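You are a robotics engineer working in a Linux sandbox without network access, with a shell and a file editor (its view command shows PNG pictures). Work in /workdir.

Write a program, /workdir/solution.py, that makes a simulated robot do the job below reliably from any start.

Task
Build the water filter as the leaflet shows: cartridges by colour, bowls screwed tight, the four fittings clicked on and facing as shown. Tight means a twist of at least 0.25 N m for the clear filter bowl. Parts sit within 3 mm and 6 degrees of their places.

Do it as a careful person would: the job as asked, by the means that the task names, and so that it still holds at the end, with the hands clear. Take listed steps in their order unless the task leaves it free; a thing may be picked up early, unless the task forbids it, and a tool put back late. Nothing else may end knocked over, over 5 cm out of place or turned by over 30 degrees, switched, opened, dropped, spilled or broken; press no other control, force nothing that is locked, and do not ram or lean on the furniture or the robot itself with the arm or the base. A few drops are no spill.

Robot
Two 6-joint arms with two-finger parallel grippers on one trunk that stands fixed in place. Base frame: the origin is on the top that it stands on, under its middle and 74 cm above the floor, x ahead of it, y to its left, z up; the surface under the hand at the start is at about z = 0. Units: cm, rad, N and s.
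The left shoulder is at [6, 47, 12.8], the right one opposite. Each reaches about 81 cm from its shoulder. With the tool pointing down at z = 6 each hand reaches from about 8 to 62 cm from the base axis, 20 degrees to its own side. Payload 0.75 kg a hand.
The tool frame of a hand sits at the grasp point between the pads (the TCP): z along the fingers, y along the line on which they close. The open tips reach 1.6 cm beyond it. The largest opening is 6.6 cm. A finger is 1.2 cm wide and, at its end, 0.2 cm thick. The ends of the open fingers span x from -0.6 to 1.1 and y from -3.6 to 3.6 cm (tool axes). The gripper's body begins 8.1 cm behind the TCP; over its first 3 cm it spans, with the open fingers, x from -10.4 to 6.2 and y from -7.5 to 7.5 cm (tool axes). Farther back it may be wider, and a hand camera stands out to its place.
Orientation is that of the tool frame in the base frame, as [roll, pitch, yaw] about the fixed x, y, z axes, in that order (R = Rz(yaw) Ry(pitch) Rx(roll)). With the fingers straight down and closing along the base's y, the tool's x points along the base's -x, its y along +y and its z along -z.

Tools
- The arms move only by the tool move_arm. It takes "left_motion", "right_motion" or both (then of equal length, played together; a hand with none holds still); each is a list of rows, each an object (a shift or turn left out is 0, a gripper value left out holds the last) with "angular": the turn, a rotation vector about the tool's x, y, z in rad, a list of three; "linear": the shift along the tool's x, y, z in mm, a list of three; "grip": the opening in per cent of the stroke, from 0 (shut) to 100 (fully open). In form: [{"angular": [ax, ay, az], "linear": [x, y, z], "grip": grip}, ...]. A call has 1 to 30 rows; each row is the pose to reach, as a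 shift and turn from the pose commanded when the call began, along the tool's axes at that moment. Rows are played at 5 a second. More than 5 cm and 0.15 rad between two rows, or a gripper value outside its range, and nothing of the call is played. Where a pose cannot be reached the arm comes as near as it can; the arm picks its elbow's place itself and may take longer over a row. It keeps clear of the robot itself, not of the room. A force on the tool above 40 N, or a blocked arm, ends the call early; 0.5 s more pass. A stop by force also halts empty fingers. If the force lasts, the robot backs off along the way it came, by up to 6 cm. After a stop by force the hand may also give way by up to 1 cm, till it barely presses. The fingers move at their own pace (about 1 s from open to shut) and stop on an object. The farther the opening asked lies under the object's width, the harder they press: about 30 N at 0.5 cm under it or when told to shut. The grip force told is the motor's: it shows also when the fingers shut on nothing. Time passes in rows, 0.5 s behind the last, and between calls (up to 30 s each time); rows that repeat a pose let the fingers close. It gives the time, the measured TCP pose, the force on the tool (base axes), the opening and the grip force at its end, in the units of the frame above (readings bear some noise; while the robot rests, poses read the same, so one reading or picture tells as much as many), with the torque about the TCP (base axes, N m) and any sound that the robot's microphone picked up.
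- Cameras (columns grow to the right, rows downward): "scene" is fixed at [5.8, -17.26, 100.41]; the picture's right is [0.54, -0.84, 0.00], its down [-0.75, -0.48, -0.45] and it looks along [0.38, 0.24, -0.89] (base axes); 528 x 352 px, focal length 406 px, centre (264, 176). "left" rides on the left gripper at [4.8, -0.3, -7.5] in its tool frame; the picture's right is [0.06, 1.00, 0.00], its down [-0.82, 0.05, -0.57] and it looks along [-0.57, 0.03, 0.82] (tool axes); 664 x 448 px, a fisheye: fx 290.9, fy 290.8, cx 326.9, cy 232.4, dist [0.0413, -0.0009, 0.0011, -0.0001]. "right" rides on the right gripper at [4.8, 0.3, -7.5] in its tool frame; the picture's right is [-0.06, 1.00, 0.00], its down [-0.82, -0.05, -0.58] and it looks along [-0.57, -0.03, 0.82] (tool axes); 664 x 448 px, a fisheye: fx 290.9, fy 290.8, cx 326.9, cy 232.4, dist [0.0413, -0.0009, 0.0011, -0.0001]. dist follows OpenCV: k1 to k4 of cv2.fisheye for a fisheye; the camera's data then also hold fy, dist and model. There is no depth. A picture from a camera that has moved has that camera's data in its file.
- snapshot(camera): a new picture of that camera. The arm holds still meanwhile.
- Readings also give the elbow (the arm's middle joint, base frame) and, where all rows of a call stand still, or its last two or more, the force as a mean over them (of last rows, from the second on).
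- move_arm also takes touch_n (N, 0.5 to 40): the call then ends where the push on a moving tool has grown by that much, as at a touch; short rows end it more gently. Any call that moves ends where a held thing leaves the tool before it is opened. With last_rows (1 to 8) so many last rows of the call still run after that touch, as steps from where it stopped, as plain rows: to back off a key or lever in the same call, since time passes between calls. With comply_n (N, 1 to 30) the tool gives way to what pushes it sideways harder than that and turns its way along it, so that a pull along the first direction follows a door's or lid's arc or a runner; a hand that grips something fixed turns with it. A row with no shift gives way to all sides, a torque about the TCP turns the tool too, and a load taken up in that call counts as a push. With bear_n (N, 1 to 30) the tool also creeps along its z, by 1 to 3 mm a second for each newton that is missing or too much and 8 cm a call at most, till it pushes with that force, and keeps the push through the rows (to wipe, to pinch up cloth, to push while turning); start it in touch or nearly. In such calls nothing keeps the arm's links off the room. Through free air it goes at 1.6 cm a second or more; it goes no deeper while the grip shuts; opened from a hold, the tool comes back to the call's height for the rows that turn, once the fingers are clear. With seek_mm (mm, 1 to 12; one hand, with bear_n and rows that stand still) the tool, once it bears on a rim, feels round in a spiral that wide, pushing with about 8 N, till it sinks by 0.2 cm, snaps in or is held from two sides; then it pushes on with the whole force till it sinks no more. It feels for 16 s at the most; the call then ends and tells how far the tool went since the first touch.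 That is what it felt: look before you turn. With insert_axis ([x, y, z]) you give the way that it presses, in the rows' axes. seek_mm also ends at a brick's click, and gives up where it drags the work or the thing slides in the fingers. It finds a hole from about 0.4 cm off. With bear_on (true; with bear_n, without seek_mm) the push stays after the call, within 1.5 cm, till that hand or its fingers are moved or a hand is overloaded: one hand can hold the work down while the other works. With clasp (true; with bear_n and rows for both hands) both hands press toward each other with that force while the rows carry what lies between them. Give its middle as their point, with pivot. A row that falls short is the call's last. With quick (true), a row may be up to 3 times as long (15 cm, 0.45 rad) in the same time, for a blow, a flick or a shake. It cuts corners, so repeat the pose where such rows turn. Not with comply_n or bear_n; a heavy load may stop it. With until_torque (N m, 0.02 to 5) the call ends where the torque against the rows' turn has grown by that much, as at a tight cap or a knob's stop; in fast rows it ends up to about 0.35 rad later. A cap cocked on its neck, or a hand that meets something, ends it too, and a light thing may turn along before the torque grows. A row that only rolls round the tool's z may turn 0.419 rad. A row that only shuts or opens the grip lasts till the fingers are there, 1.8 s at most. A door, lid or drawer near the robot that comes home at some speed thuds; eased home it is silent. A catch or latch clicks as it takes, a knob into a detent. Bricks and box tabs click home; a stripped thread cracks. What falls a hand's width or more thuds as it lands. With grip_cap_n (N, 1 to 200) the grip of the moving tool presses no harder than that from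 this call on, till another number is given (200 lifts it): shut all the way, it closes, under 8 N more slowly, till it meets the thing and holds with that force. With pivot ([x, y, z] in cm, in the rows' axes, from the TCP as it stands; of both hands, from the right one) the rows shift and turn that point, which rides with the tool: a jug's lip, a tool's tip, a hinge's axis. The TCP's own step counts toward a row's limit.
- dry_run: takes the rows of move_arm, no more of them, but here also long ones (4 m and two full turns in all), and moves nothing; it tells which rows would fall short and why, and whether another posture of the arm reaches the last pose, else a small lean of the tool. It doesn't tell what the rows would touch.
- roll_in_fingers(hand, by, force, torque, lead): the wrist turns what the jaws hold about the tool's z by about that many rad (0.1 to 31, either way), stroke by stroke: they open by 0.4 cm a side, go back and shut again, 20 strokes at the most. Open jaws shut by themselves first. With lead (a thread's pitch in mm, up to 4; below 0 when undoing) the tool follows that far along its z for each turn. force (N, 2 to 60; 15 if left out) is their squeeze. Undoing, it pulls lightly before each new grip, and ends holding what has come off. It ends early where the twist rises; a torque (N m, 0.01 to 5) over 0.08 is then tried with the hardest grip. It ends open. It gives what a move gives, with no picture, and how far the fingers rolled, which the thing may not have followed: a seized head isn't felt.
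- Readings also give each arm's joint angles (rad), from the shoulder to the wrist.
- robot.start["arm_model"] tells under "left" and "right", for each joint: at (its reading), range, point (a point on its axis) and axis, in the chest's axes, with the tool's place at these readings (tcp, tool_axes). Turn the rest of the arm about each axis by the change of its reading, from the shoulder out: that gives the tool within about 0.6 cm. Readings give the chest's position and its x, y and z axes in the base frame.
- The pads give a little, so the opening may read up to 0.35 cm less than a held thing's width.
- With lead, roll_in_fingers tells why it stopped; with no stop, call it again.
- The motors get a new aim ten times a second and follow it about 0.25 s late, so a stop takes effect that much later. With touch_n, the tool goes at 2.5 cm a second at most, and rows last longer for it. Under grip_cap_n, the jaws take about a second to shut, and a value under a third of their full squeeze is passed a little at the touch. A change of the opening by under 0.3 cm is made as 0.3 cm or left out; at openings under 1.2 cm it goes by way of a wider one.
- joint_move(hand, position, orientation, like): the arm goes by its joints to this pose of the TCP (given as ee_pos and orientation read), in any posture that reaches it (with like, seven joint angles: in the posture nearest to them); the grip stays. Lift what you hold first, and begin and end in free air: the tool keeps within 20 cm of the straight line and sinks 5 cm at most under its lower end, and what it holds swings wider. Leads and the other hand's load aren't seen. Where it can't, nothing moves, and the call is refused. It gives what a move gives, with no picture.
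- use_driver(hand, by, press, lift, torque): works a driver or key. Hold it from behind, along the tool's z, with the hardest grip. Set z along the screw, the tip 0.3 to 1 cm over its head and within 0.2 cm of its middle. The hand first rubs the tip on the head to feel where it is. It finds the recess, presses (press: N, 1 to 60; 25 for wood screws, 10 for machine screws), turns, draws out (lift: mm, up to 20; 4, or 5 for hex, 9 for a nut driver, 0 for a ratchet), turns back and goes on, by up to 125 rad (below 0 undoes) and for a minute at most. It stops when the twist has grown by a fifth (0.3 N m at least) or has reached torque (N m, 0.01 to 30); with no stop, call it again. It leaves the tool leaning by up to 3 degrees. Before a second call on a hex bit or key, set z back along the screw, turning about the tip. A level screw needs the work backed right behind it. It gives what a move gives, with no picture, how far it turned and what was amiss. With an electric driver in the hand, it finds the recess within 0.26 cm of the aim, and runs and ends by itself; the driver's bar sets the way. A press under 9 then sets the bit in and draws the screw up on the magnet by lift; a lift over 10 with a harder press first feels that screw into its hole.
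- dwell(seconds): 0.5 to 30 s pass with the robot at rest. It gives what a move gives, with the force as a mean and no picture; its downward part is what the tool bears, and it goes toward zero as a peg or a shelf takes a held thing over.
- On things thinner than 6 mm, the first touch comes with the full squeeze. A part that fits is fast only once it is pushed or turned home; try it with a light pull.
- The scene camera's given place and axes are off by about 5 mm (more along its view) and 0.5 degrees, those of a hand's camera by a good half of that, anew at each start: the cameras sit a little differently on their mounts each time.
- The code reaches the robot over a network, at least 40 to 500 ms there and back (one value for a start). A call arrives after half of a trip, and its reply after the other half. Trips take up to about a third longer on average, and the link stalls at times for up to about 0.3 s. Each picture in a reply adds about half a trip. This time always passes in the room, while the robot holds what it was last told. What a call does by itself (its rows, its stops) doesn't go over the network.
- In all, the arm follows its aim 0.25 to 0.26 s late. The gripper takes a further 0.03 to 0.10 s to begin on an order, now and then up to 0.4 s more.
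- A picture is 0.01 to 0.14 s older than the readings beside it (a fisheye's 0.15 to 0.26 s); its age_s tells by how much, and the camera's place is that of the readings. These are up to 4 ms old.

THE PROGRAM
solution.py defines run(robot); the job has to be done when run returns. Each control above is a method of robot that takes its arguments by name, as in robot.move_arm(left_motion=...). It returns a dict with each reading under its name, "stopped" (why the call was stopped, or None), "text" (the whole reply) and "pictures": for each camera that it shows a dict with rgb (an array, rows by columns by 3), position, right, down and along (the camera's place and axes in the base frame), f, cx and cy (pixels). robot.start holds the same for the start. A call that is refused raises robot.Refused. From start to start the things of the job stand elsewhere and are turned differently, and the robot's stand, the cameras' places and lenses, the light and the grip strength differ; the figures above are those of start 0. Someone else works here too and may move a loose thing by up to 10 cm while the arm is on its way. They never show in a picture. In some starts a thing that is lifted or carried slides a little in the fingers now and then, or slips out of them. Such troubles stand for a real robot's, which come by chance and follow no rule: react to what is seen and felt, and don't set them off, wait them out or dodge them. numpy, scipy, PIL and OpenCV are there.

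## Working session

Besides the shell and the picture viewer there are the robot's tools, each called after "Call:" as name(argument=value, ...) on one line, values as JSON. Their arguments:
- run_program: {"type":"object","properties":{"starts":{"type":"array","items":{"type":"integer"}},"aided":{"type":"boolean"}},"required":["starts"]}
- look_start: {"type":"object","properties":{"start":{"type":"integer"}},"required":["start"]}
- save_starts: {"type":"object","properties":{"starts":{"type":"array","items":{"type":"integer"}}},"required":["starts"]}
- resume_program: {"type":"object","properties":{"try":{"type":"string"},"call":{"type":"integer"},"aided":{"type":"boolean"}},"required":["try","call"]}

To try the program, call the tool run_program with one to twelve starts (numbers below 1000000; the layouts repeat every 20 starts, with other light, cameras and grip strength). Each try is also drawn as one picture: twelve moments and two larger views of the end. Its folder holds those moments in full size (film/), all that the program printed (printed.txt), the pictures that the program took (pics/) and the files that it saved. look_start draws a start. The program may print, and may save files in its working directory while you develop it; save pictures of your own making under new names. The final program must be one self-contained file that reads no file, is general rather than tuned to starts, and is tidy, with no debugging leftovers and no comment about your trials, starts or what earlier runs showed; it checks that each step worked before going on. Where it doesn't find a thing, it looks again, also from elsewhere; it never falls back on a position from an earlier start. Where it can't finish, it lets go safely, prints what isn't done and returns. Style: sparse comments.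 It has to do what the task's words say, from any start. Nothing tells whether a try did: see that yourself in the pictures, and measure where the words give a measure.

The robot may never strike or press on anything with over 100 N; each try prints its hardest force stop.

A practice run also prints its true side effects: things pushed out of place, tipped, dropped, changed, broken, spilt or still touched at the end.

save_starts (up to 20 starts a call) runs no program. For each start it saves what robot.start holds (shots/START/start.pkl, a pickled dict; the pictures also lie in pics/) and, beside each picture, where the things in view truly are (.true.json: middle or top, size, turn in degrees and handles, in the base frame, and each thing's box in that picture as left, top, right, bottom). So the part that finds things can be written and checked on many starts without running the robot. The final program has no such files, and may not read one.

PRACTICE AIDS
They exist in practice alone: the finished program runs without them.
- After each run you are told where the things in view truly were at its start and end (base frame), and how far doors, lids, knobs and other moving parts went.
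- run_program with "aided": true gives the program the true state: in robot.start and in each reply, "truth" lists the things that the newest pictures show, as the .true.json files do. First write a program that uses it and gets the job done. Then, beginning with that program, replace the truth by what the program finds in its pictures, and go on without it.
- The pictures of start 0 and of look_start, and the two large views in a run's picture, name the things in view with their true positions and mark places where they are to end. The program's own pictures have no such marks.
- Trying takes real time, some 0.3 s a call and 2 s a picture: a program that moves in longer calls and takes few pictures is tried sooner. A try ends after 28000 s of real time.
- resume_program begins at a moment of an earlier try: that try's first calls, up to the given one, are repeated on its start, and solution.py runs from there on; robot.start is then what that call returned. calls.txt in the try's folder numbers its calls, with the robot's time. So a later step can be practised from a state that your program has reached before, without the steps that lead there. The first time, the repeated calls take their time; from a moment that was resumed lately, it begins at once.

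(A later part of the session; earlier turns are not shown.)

View /workdir/v/leaf.png

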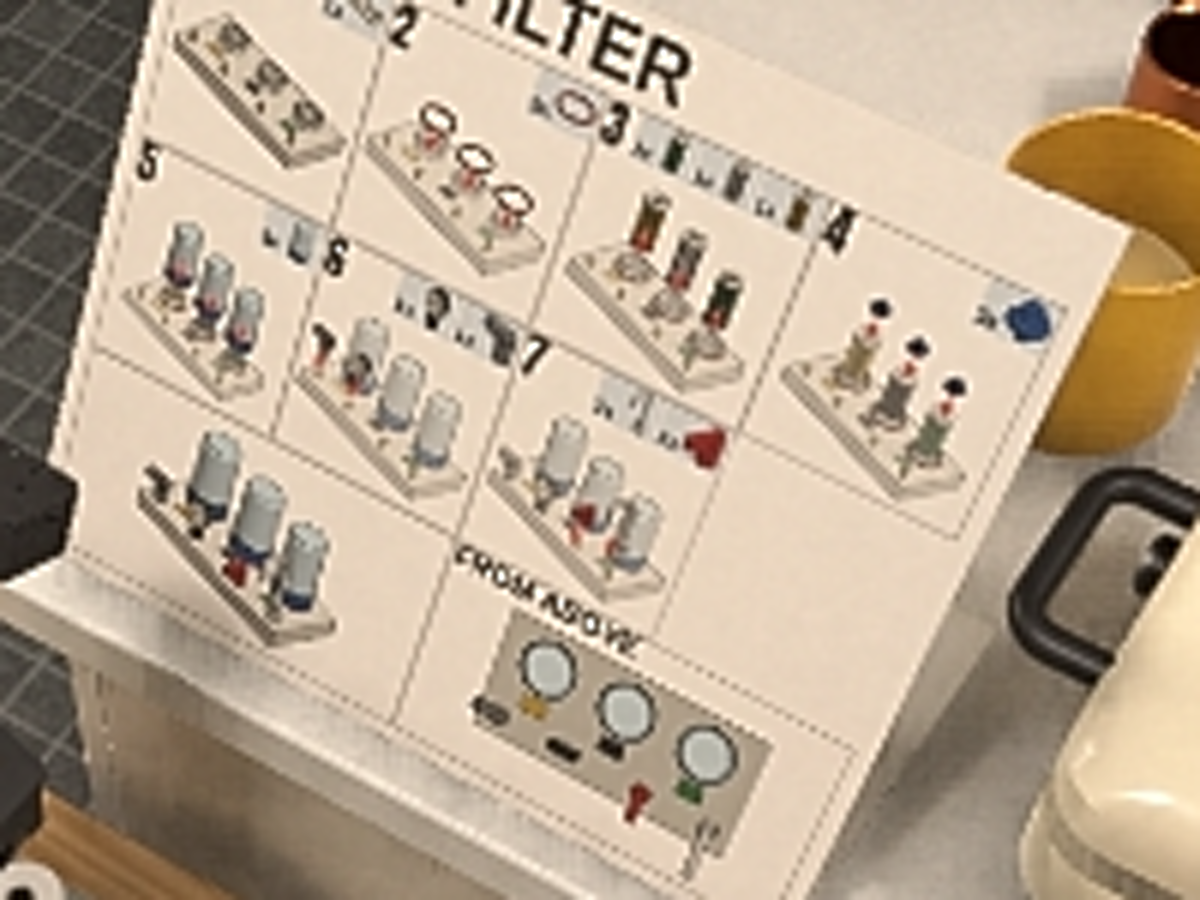

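View /workdir/v/scenes0.png

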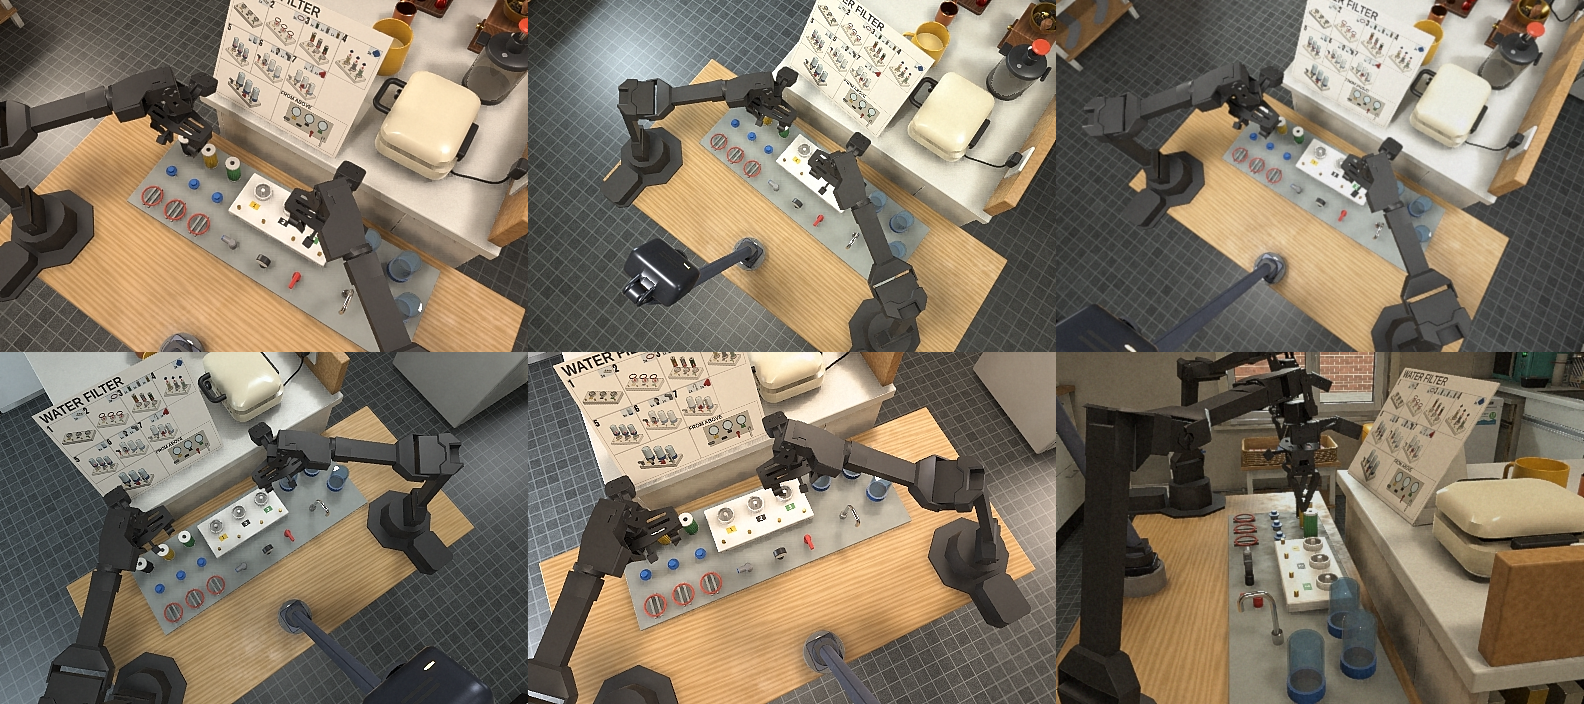

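View /workdir/v/scenes6.png

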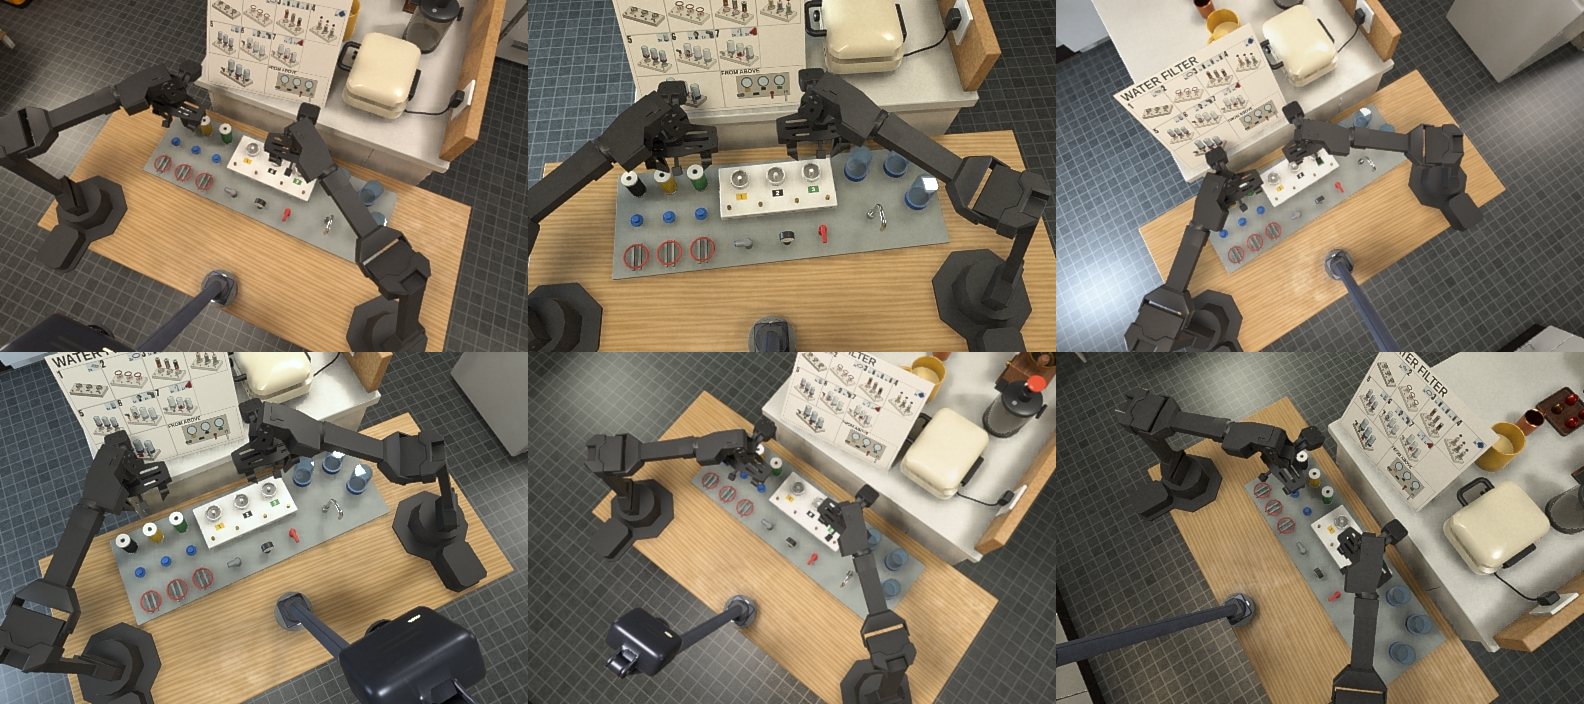

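View /workdir/v/scenes12.png

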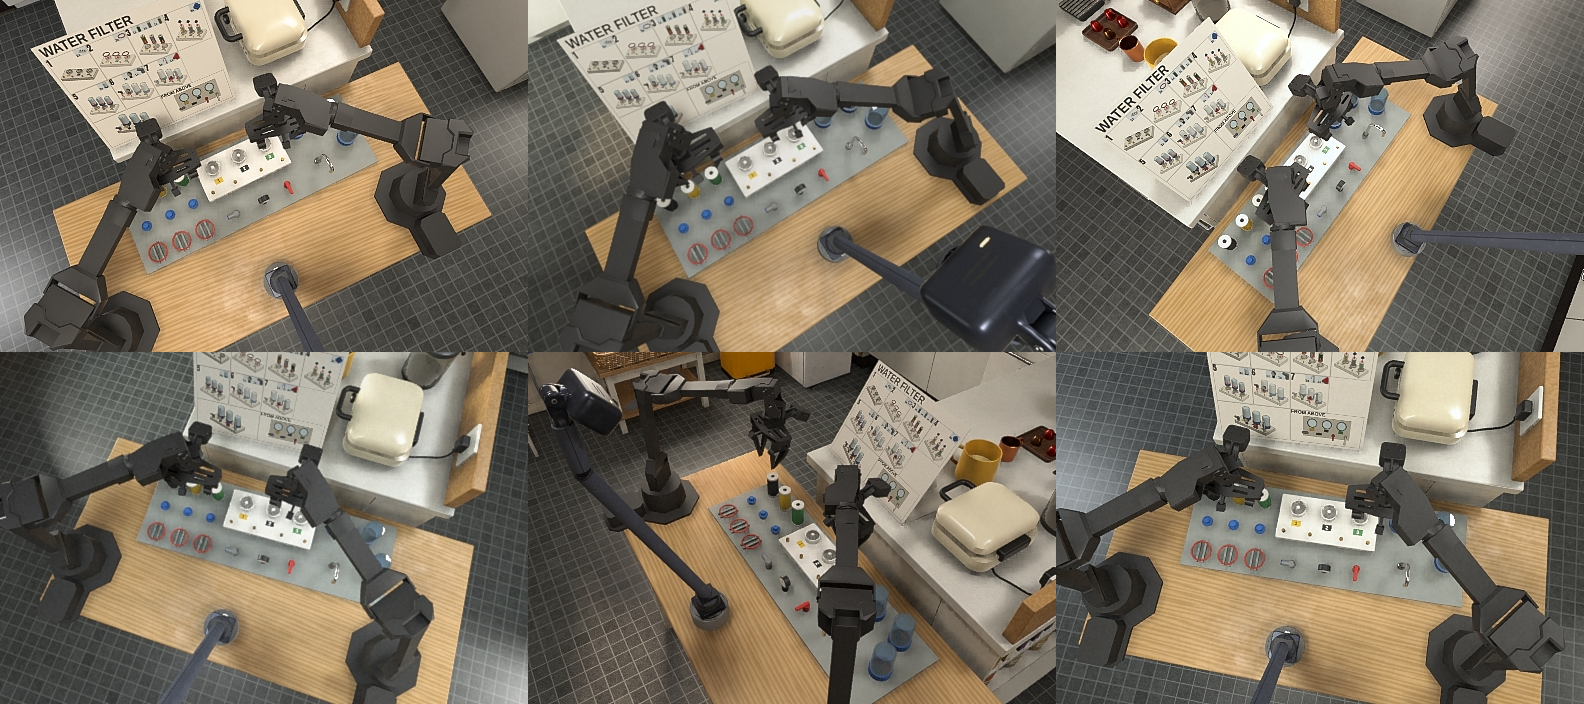

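View /workdir/v/scenes18.png

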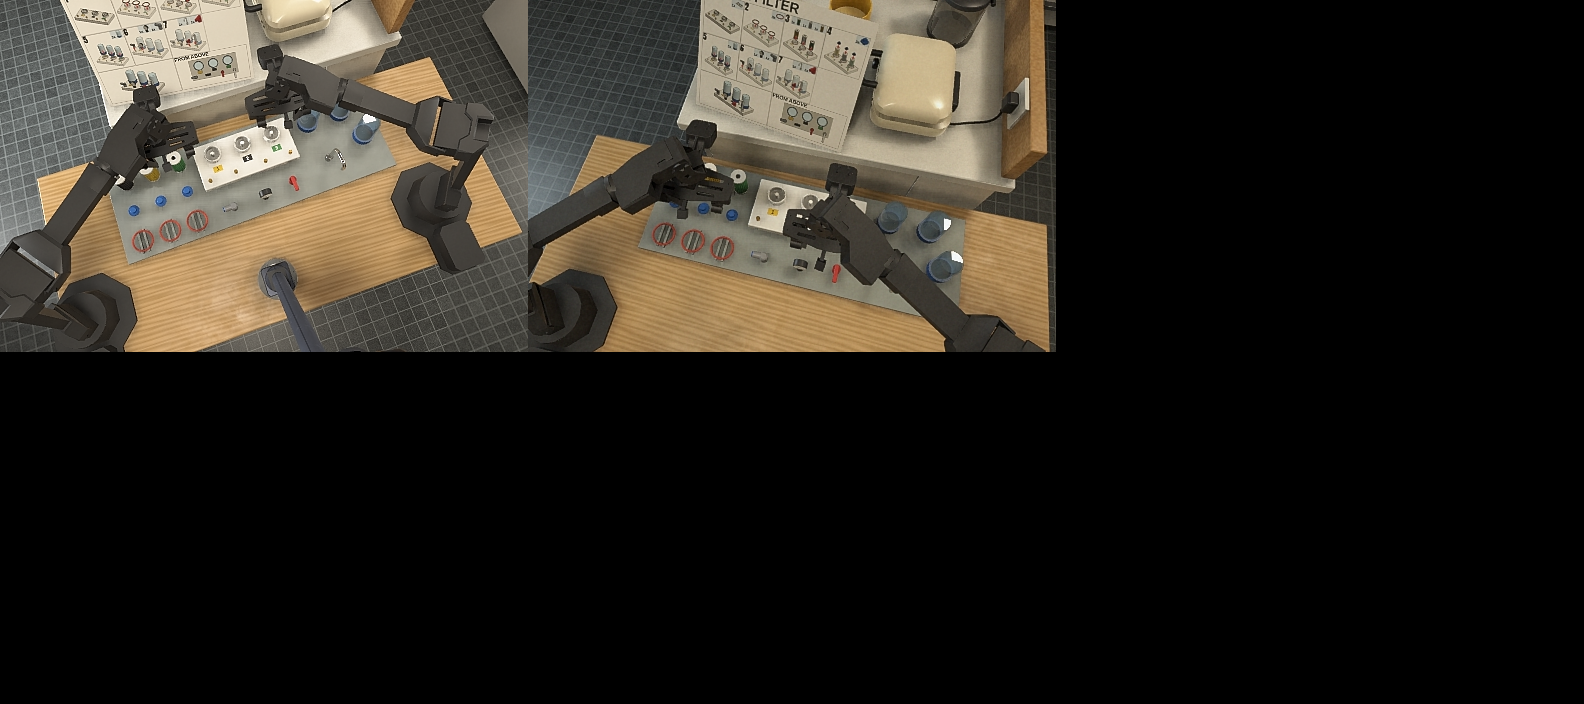

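```bash
cd /workdir; mkdir -p dev; cat > dev/lib0.py <<'E'
import numpy as np, pickle, time
from scipy.spatial.transform import Rotation as Rot
DOWN=np.diag([-1.,1,-1])
def rz(a): return Rot.from_euler('z',a).as_matrix()
def ry(a): return Rot.from_euler('y',a).as_matrix()
def rx(a): return Rot.from_euler('x',a).as_matrix()
LOG=[]
class Arm:
    def __init__(s,robot,name):
        s.robot=robot; s.name=name; s.take(robot.start); s.cp=s.p.copy(); s.cR=s.R.copy(); s.grip=100
    def take(s,r):
        n=s.name; s.r=r
        s.p=np.array(r[n+'_ee_pos'],float); s.R=Rot.from_euler('xyz',r[n+'_orientation']).as_matrix()
    def go(s,p=None,R=None,grip=None,step=3.,hold=0,**kw):
        p=s.cp if p is None else np.array(p,float); R=s.cR if R is None else R
        d=s.cR.T@(p-s.cp); w=Rot.from_matrix(s.cR.T@R).as_rotvec()
        n=int(max(1,np.ceil(np.linalg.norm(d)/step),np.ceil(np.linalg.norm(w)/0.14)))
        if grip is not None: s.grip=grip
        n=min(n,30-hold)
        rows=[dict(linear=list(d*10*k/n),angular=list(w*k/n),grip=s.grip) for k in list(range(1,n+1))+[n]*hold]
        t=time.time()
        r=s.robot.move_arm(**{s.name+'_motion':rows},**kw)
        s.cp=p.copy(); s.cR=R.copy(); s.take(r)
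        print(s.name,'cmd',p.round(2),'err',(s.p-p).round(2),np.degrees(Rot.from_matrix(s.R@R.T).as_rotvec()).round(1),'F',r[s.name+'_wrist_force'],'stop',r['stopped'],'pics',list(r['pictures']),'clock',r['clock'],'dt %.1f'%(time.time()-t))
        LOG.append(('move',r))
        return r
    def snap(s,tag='',cam=None):
        t=time.time()
        r=s.robot.snapshot(camera=cam or s.name); LOG.append((tag,r)); print('snap',tag,'dt %.1f'%(time.time()-t))
        return r
E
cat dev/lib0.py > solution.py; cat >> solution.py <<'E'
def run(robot):
    L=Arm(robot,'left'); Rr=Arm(robot,'right')
    print(dir(robot))
    r=L.go([40,20,25],DOWN); print(r['text']); print(r.keys())
    r=L.snap('a'); print(r['text']); print(r.keys())
    Rr.go([30,-30,25],DOWN)
    L.go([48,25,36],ry(-0.5)@DOWN); L.snap('leaf1')
    L.go([50,12,36],ry(-0.5)@DOWN); L.snap('leaf2')
    L.go([53,18,28],ry(-0.4)@DOWN); L.snap('leaf3')
    L.go([35,18,25],DOWN)
    L.go([40,6,16],DOWN); L.snap('base')
    L.go([38,-2,12],DOWN); L.snap('base2')
    L.go([38,6,10],DOWN); L.snap('base3')
    L.go([25,6,14],DOWN); L.go([26,6,8],DOWN); L.snap('elbow')
    L.go([26,16,7],DOWN); L.snap('ring')
    L.go([34,16,7],DOWN); L.snap('plug')
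    L.go([34,22,14],DOWN);L.go([42,23,13],DOWN); L.snap('cart')
    L.go([30,30,25],DOWN)
    Rr.go([25,-4,20],DOWN); Rr.go([26,-4,10],DOWN); Rr.snap('gauge')
    Rr.go([26,-12,8],DOWN); Rr.snap('lever')
    Rr.go([22,-12,16],DOWN);Rr.go([24,-23,15],DOWN); Rr.snap('spout')
    Rr.go([38,-24,16],DOWN); Rr.snap('bowl')
    Rr.go([30,-30,25],DOWN); Rr.snap('scene','scene')
    pickle.dump(LOG,open('log.pkl','wb'))
E
```

```text
(no output)
```

Call:
run_program(starts=[0], aided=true)

```text
start 0: the program ran to its end; ended at 51 s after 39 calls; force stops 0; side effects: none; picture: runs/003_start0/film.png
truly, at the start (base frame, cm): water filter base middle [40.4, -2.5, 3.3], turned -89.0 degrees; red seal ring middle [26.7, 30.7, 2.0], turned -89.0 degrees; yellow filter cartridge middle [43.3, 23.6, 4.9], turned -89.0 degrees; blue end plug middle [35.2, 30.9, 2.3], turned -89.0 degrees; red seal ring middle [26.8, 23.2, 2.0], turned -89.0 degrees; black filter cartridge middle [43.2, 31.1, 4.9], turned -89.0 degrees; blue end plug middle [35.3, 23.4, 2.3], turned -89.0 degrees; red seal ring middle [27.0, 15.7, 2.0], turned -89.0 degrees; green filter cartridge middle [43.5, 16.1, 4.9], turned -89.0 degrees; blue end plug middle [35.5, 15.9, 2.3], turned -89.0 degrees; clear filter bowl middle [43.8, -22.4, 5.8], turned -89.0 degrees; clear filter bowl middle [44.1, -32.4, 5.8], turned -89.0 degrees; clear filter bowl middle [35.1, -36.1, 5.8], turned -89.0 degrees; grey inlet elbow middle [27.2, 6.0, 2.6], turned -89.0 degrees; filter gauge middle [27.4, -3.8, 3.7], turned -89.0 degrees; red filter lever middle [27.7, -12.3, 2.5], turned -89.0 degrees
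truly, at the end (base frame, cm): water filter base middle [40.4, -2.5, 3.3], turned -89.0 degrees; red seal ring middle [26.7, 30.7, 2.0], turned -89.0 degrees; yellow filter cartridge middle [43.3, 23.6, 4.9], turned -89.0 degrees; blue end plug middle [35.2, 30.9, 2.3], turned -89.0 degrees; red seal ring middle [26.8, 23.2, 2.0], turned -89.0 degrees; black filter cartridge middle [43.2, 31.1, 4.9], turned -89.0 degrees; blue end plug middle [35.3, 23.4, 2.3], turned -89.0 degrees; red seal ring middle [27.0, 15.7, 2.0], turned -89.0 degrees; green filter cartridge middle [43.5, 16.1, 4.9], turned -89.0 degrees; blue end plug middle [35.5, 15.9, 2.3], turned -89.0 degrees; clear filter bowl middle [43.8, -22.4, 5.8], turned -89.0 degrees; clear filter bowl middle [44.1, -32.4, 5.8], turned -89.0 degrees; clear filter bowl middle [35.1, -36.1, 5.8], turned -89.0 degrees; grey inlet elbow middle [27.2, 6.0, 2.6], turned -89.0 degrees; filter gauge middle [27.4, -3.8, 3.7], turned -89.0 degrees; red filter lever middle [27.7, -12.3, 2.5], turned -89.0 degrees
3. 18. 28.] err [-0.64  5.18 -1.39] [1.  1.3 0.1] F [15.1, -9.4, 6.9] stop None pics [] clock 10.6 dt 1.1
snap leaf3 dt 0.9
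left cmd [35. 18. 25.] err [-0.27  5.05 -0.64] [0.4 0.  0.1] F [8.5, -6.9, 2.3] stop None pics [] clock 13.6 dt 1.7
left cmd [40.  6. 16.] err [-1.17  5.79  0.13] [ 0.2 -0.1  0.1] F [-7.9, 9.2, -2.6] stop None pics [] clock 15.7 dt 1.4
snap base dt 0.9
left cmd [38. -2. 12.] err [-0.94  5.5   0.11] [-0.1 -0.4  0.1] F [-9.9, 13.5, -3.9] stop None pics [] clock 17.9 dt 1.0
snap base2 dt 0.9
left cmd [38.  6. 10.] err [-1.08  5.46 -1.21] [1.2 0.7 0.2] F [8.7, -10.2, 0.1] stop None pics [] clock 19.9 dt 1.0
snap base3 dt 0.9
left cmd [25.  6. 14.] err [-0.69  5.31 -0.96] [ 0.7 -0.1  0. ] F [5.2, -9.2, -0.3] stop None pics [] clock 22.5 dt 1.2
left cmd [26.  6.  8.] err [-0.89  5.18  0.35] [-0.4 -0.7  0.1] F [0.6, -1.7, 4.2] stop None pics [] clock 23.9 dt 0.9
snap elbow dt 0.9
left cmd [26. 16.  7.] err [-0.91  5.01 -0.52] [0.8 0.1 0. ] F [4.8, -8.2, -0.5] stop None pics [] clock 26.2 dt 1.1
snap ring dt 0.8
left cmd [34. 16.  7.] err [-1.2   5.48  0.1 ] [-0.3 -0.6 -0.1] F [-6.3, 6.0, -1.8] stop None pics [] clock 28.3 dt 1.0
snap plug dt 0.8
left cmd [34. 22. 14.] err [-0.79  5.11 -0.63] [ 0.2  0.1 -0. ] F [6.9, -5.4, -0.4] stop None pics [] clock 30.6 dt 1.1
left cmd [42. 23. 13.] err [-1.34  5.32 -0.11] [-0.3 -0.4  0. ] F [-8.2, 3.3, -4.1] stop None pics [] clock 32.1 dt 1.0
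snap cart dt 0.9
left cmd [30. 30. 25.] err [-0.72  4.97 -0.43] [-0.2 -0.1  0. ] F [5.1, -4.1, 2.2] stop None pics [] clock 35.0 dt 1.4
right cmd [25. -4. 20.] err [ 0.05 -0.25  0.19] [ 0.4 -0.2  0.2] F [-5.5, -11.5, -5.2] stop None pics [] clock 37.7 dt 1.6
right cmd [26. -4. 10.] err [-0.2   0.28  0.77] [ 0.6 -0.4  0.1] F [0.2, 2.9, 3.6] stop None pics [] clock 39.4 dt 1.2
snap gauge dt 0.9
right cmd [ 26. -12.   8.] err [-0.15  0.17 -0.61] [-0.9  0.4  0.1] F [5.0, 10.3, -0.1] stop None pics [] clock 41.4 dt 1.0
snap lever dt 0.9
right cmd [ 22. -12.  16.] err [-0.12 -0.06 -1.02] [-1.   0.4  0.1] F [0.5, -0.5, -5.9] stop None pics [] clock 43.6 dt 1.0
right cmd [ 24. -23.  15.] err [ 0.17  0.21 -0.26] [-0.3  0.2  0.2] F [4.9, 7.3, 1.8] stop None pics [] clock 45.3 dt 1.1
snap spout dt 0.9
right cmd [ 38. -24.  16.] err [-0.27 -0.29  0.32] [ 0.6 -0.2  0.2] F [-7.9, -5.1, -4.1] stop None pics [] clock 48.0 dt 1.3
snap bowl dt 0.9
right cmd [ 30. -30.  25.] err [ 0.27  0.09 -0.11] [0.4 0.2 0.1] F [7.6, 6.3, 1.9] stop None pics [] clock 50.4 dt 1.2
snap scene dt 0.8
```

```bash
cd /workdir; ls runs/003_start0 runs/003_start0/pics; head -c 3500 runs/003_start0/printed.txt; cat runs/003_start0/calls.txt | head -12 | cut -c1-200
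```

```text
runs/003_start0:
calls.txt
film
film.png
log.pkl
pics
printed.txt
solution.py

runs/003_start0/pics:
000_left.json
000_left.png
000_right.json
000_right.png
000_scene.json
000_scene.png
002_left.json
002_left.png
006_left.json
006_left.png
008_left.json
008_left.png
010_left.json
010_left.png
014_left.json
014_left.png
017_left.json
017_left.png
019_left.json
019_left.png
023_left.json
023_left.png
025_left.json
025_left.png
027_left.json
027_left.png
031_left.json
031_left.png
036_right.json
036_right.png
038_right.json
038_right.png
042_right.json
042_right.png
044_right.json
044_right.png
047_scene.json
047_scene.png
['Refused', '__class__', '__delattr__', '__dict__', '__dir__', '__doc__', '__eq__', '__firstlineno__', '__format__', '__ge__', '__getattr__', '__getattribute__', '__getstate__', '__gt__', '__hash__', '__init__', '__init_subclass__', '__le__', '__lt__', '__module__', '__ne__', '__new__', '__reduce__', '__reduce_ex__', '__repr__', '__setattr__', '__sizeof__', '__static_attributes__', '__str__', '__subclasshook__', '__weakref__', '_answer', '_n', 'start']
left cmd [40. 20. 25.] err [-0.17 -0.11  0.43] [-0.1 -0.   0. ] F [-7.3, 4.9, -4.4] stop None pics [] clock 1.3 dt 0.8
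clock: 1.3
left_ee_pos: [39.83, 19.89, 25.43]
left_orientation: [-3.14, 0.0, 3.142]
left_wrist_force: [-7.3, 4.9, -4.4]
left_torque: [-0.03, -0.02, -0.01]
left_opening: 6.6
left_gripper_force: 0.1
left_joint angles: [0.675, 0.272, 0.0, 1.121, 0.002, 1.747, 0.674]
left_elbow: [16.8, 38.39, 40.1]
right_ee_pos: [33.15, -12.55, 23.06]
right_orientation: [-3.133, -0.009, 3.141]
right_wrist_force: [-0.2, -0.8, -0.7]
right_torque: [0.11, -0.14, -0.03]
right_opening: 6.6
right_gripper_force: 0.1
right_joint angles: [0.902, 0.29, 0.0, 1.175, 0.002, 1.691, 0.902]
right_elbow: [14.9, -35.8, 39.79]
left joints allow a turn about the tool's z of: [3.665, -2.269]
chest position: [0.0, -0.01, 12.82]
chest axes: [[1.0, 0.0, 0.0], [0.0, 1.0, 0.0], [0.0, 0.0, 1.0]]
dict_keys(['stopped', 'text', 'clock', 'left_ee_pos', 'left_orientation', 'left_wrist_force', 'left_torque', 'left_opening', 'left_gripper_force', 'left_joint angles', 'left_elbow', 'right_ee_pos', 'right_orientation', 'right_wrist_force', 'right_torque', 'right_opening', 'right_gripper_force', 'right_joint angles', 'right_elbow', "left joints allow a turn about the tool's z of", 'chest position', 'chest axes', 'truth', 'pictures'])
snap a dt 2.1
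taken
dict_keys(['stopped', 'text', 'taken', 'truth', 'pictures'])
right cmd [ 30. -30.  25.] err [ 0.15 -0.04 -0.22] [0.1 0.3 0.1] F [7.6, 5.8, 4.2] stop None pics [] clock 4.1 dt 1.5
left cmd [48. 25. 36.] err [ 0.31 -0.26 -1.41] [0.9 2.2 0.3] F [0.3, -1.1, -3.5] stop None pics [] clock 6.0 dt 1.2
snap leaf1 dt 1.1
left cmd [50. 12. 36.] err [-0.93  5.51  0.1 ] [-0.3 -0.1 -0.1] F [-8.9, 8.6, -8.0] stop None pics [] clock 8.3 dt 1.0
snap leaf2 dt 0.9
left cmd [53. 18. 28.] err [-0.64  5.18 -1.39] [1.  1.3 0.1] F [15.1, -9.4, 6.9] stop None pics [] clock 10.6 dt 1.1
snap leaf3 dt 0.9
left cmd [35. 18. 25.] err [-0.27  5.05 -0.64] [0.4 0.  0.1] F [8.5, -6.9, 2.3] stop None pics [] clock 13.6 dt 1.7
left cmd [40.  6. 16.] err [-1.17  5.79  0.13] [ 0.2 -0.1  0.1] F [-7.9, 9.2, -2.6] stop None pics [] clock 15.7 dt 1.4
snap base dt 0.9
left cmd [38. -2. 12.] err [-0.94  5.5   0.11] [-0.1 -0.4  0.1] F [-9.9, 13.5, -3.9] stop None pics [] clock 17.9 dt 1.0
snap base2 dt 0.9
left cmd [38.  6. 10.] err [-1.08  5.46 -1.21] [1.2 0.7 0.2] F [8.7, -10.2, 0.1] stop None pics [] clock 19.9 dt 1.0
snap base3 dt 0.9
left cmd [25.  6. 14.] err [-0.69  5.31 -0.96] [ 0.7 -0.1  0. ] F [5.2, -9.2, -0.3] stop None pics [] clock 22.5 dt 1.2
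left cmd [26.  6.  8.] err [-0.89  5.18  0.35] [-0.4 -0.7  0.1] F [0.6, -1.7, 4.2] stop None pics [] clock 23.9 dt 0.9
snap elbow dt 0.9
left cmd [26. 16.  7.] err [-0.91  5.01 -0.52] [0.8 0.1 0. ] F [4.8, -8.2, -0.5] stop None pics [] clock 26.2 dt 1.1
snap ring dt 0.8
left cmd [34. 16.  7.] err [-1.2   5.48  0.1 ] [-0.3 -0.6 -0.1] F [-6.3, 6.0, -1.8] stop None pics [] clock 28.3 dt 1.0
snap plug dt 0.8
left cmd [34. 22. 14.] err [-0.79  5.11 -0.63] [ 0.2  0.1 -0. ] F [6.1 1.3 s move_arm
2 1.7 s snapshot
3 4.1 s move_arm
4 6.0 s move_arm
5 6.4 s snapshot
6 8.3 s move_arm
7 8.7 s snapshot
8 10.6 s move_arm
9 11.1 s snapshot
10 13.6 s move_arm
11 15.7 s move_arm
12 16.0 s snapshot
```

```bash
cd /workdir; cat > dev/mont.py <<'E'
import sys, numpy as np, cv2
from PIL import Image
def mont(files,out,cols=2,scale=1.0,rot=False,crop=None):
    ims=[]
    for f in files:
        im=np.array(Image.open(f).convert('RGB')) if isinstance(f,str) else f
        if crop: im=im[crop[1]:crop[3],crop[0]:crop[2]]
        if rot: im=im[::-1,::-1]
        if scale!=1: im=cv2.resize(np.ascontiguousarray(im),None,fx=scale,fy=scale,interpolation=cv2.INTER_CUBIC if scale>1 else cv2.INTER_AREA)
        im=np.ascontiguousarray(im)
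        if isinstance(f,str): cv2.putText(im,f.split('/')[-1][:-4],(3,14),0,0.45,(255,255,0),1)
        ims.append(im)
    h=max(i.shape[0] for i in ims); w=max(i.shape[1] for i in ims)
    ims=[np.pad(i,((0,h-i.shape[0]),(0,w-i.shape[1]),(0,0))) for i in ims]
    while len(ims)%cols: ims.append(np.zeros_like(ims[0]))
    Image.fromarray(np.vstack([np.hstack(ims[k:k+cols]) for k in range(0,len(ims),cols)])).save(out)
E
python3 - <<'E'
import sys; sys.path.insert(0,'dev')
from mont import *
d='runs/003_start0/pics/'
mont([d+'006_left.png',d+'008_left.png'],'v/a.png',1,2,True)
mont([d+f'{n}_left.png' for n in ['014','017','019','023','025','027']],'v/b.png',2,1.2,True)
mont([d+'031_left.png']+[d+f'{n}_right.png' for n in ['036','038','042','044']],'v/c.png',2,1.2,True)
E
```

```text
(no output)
```

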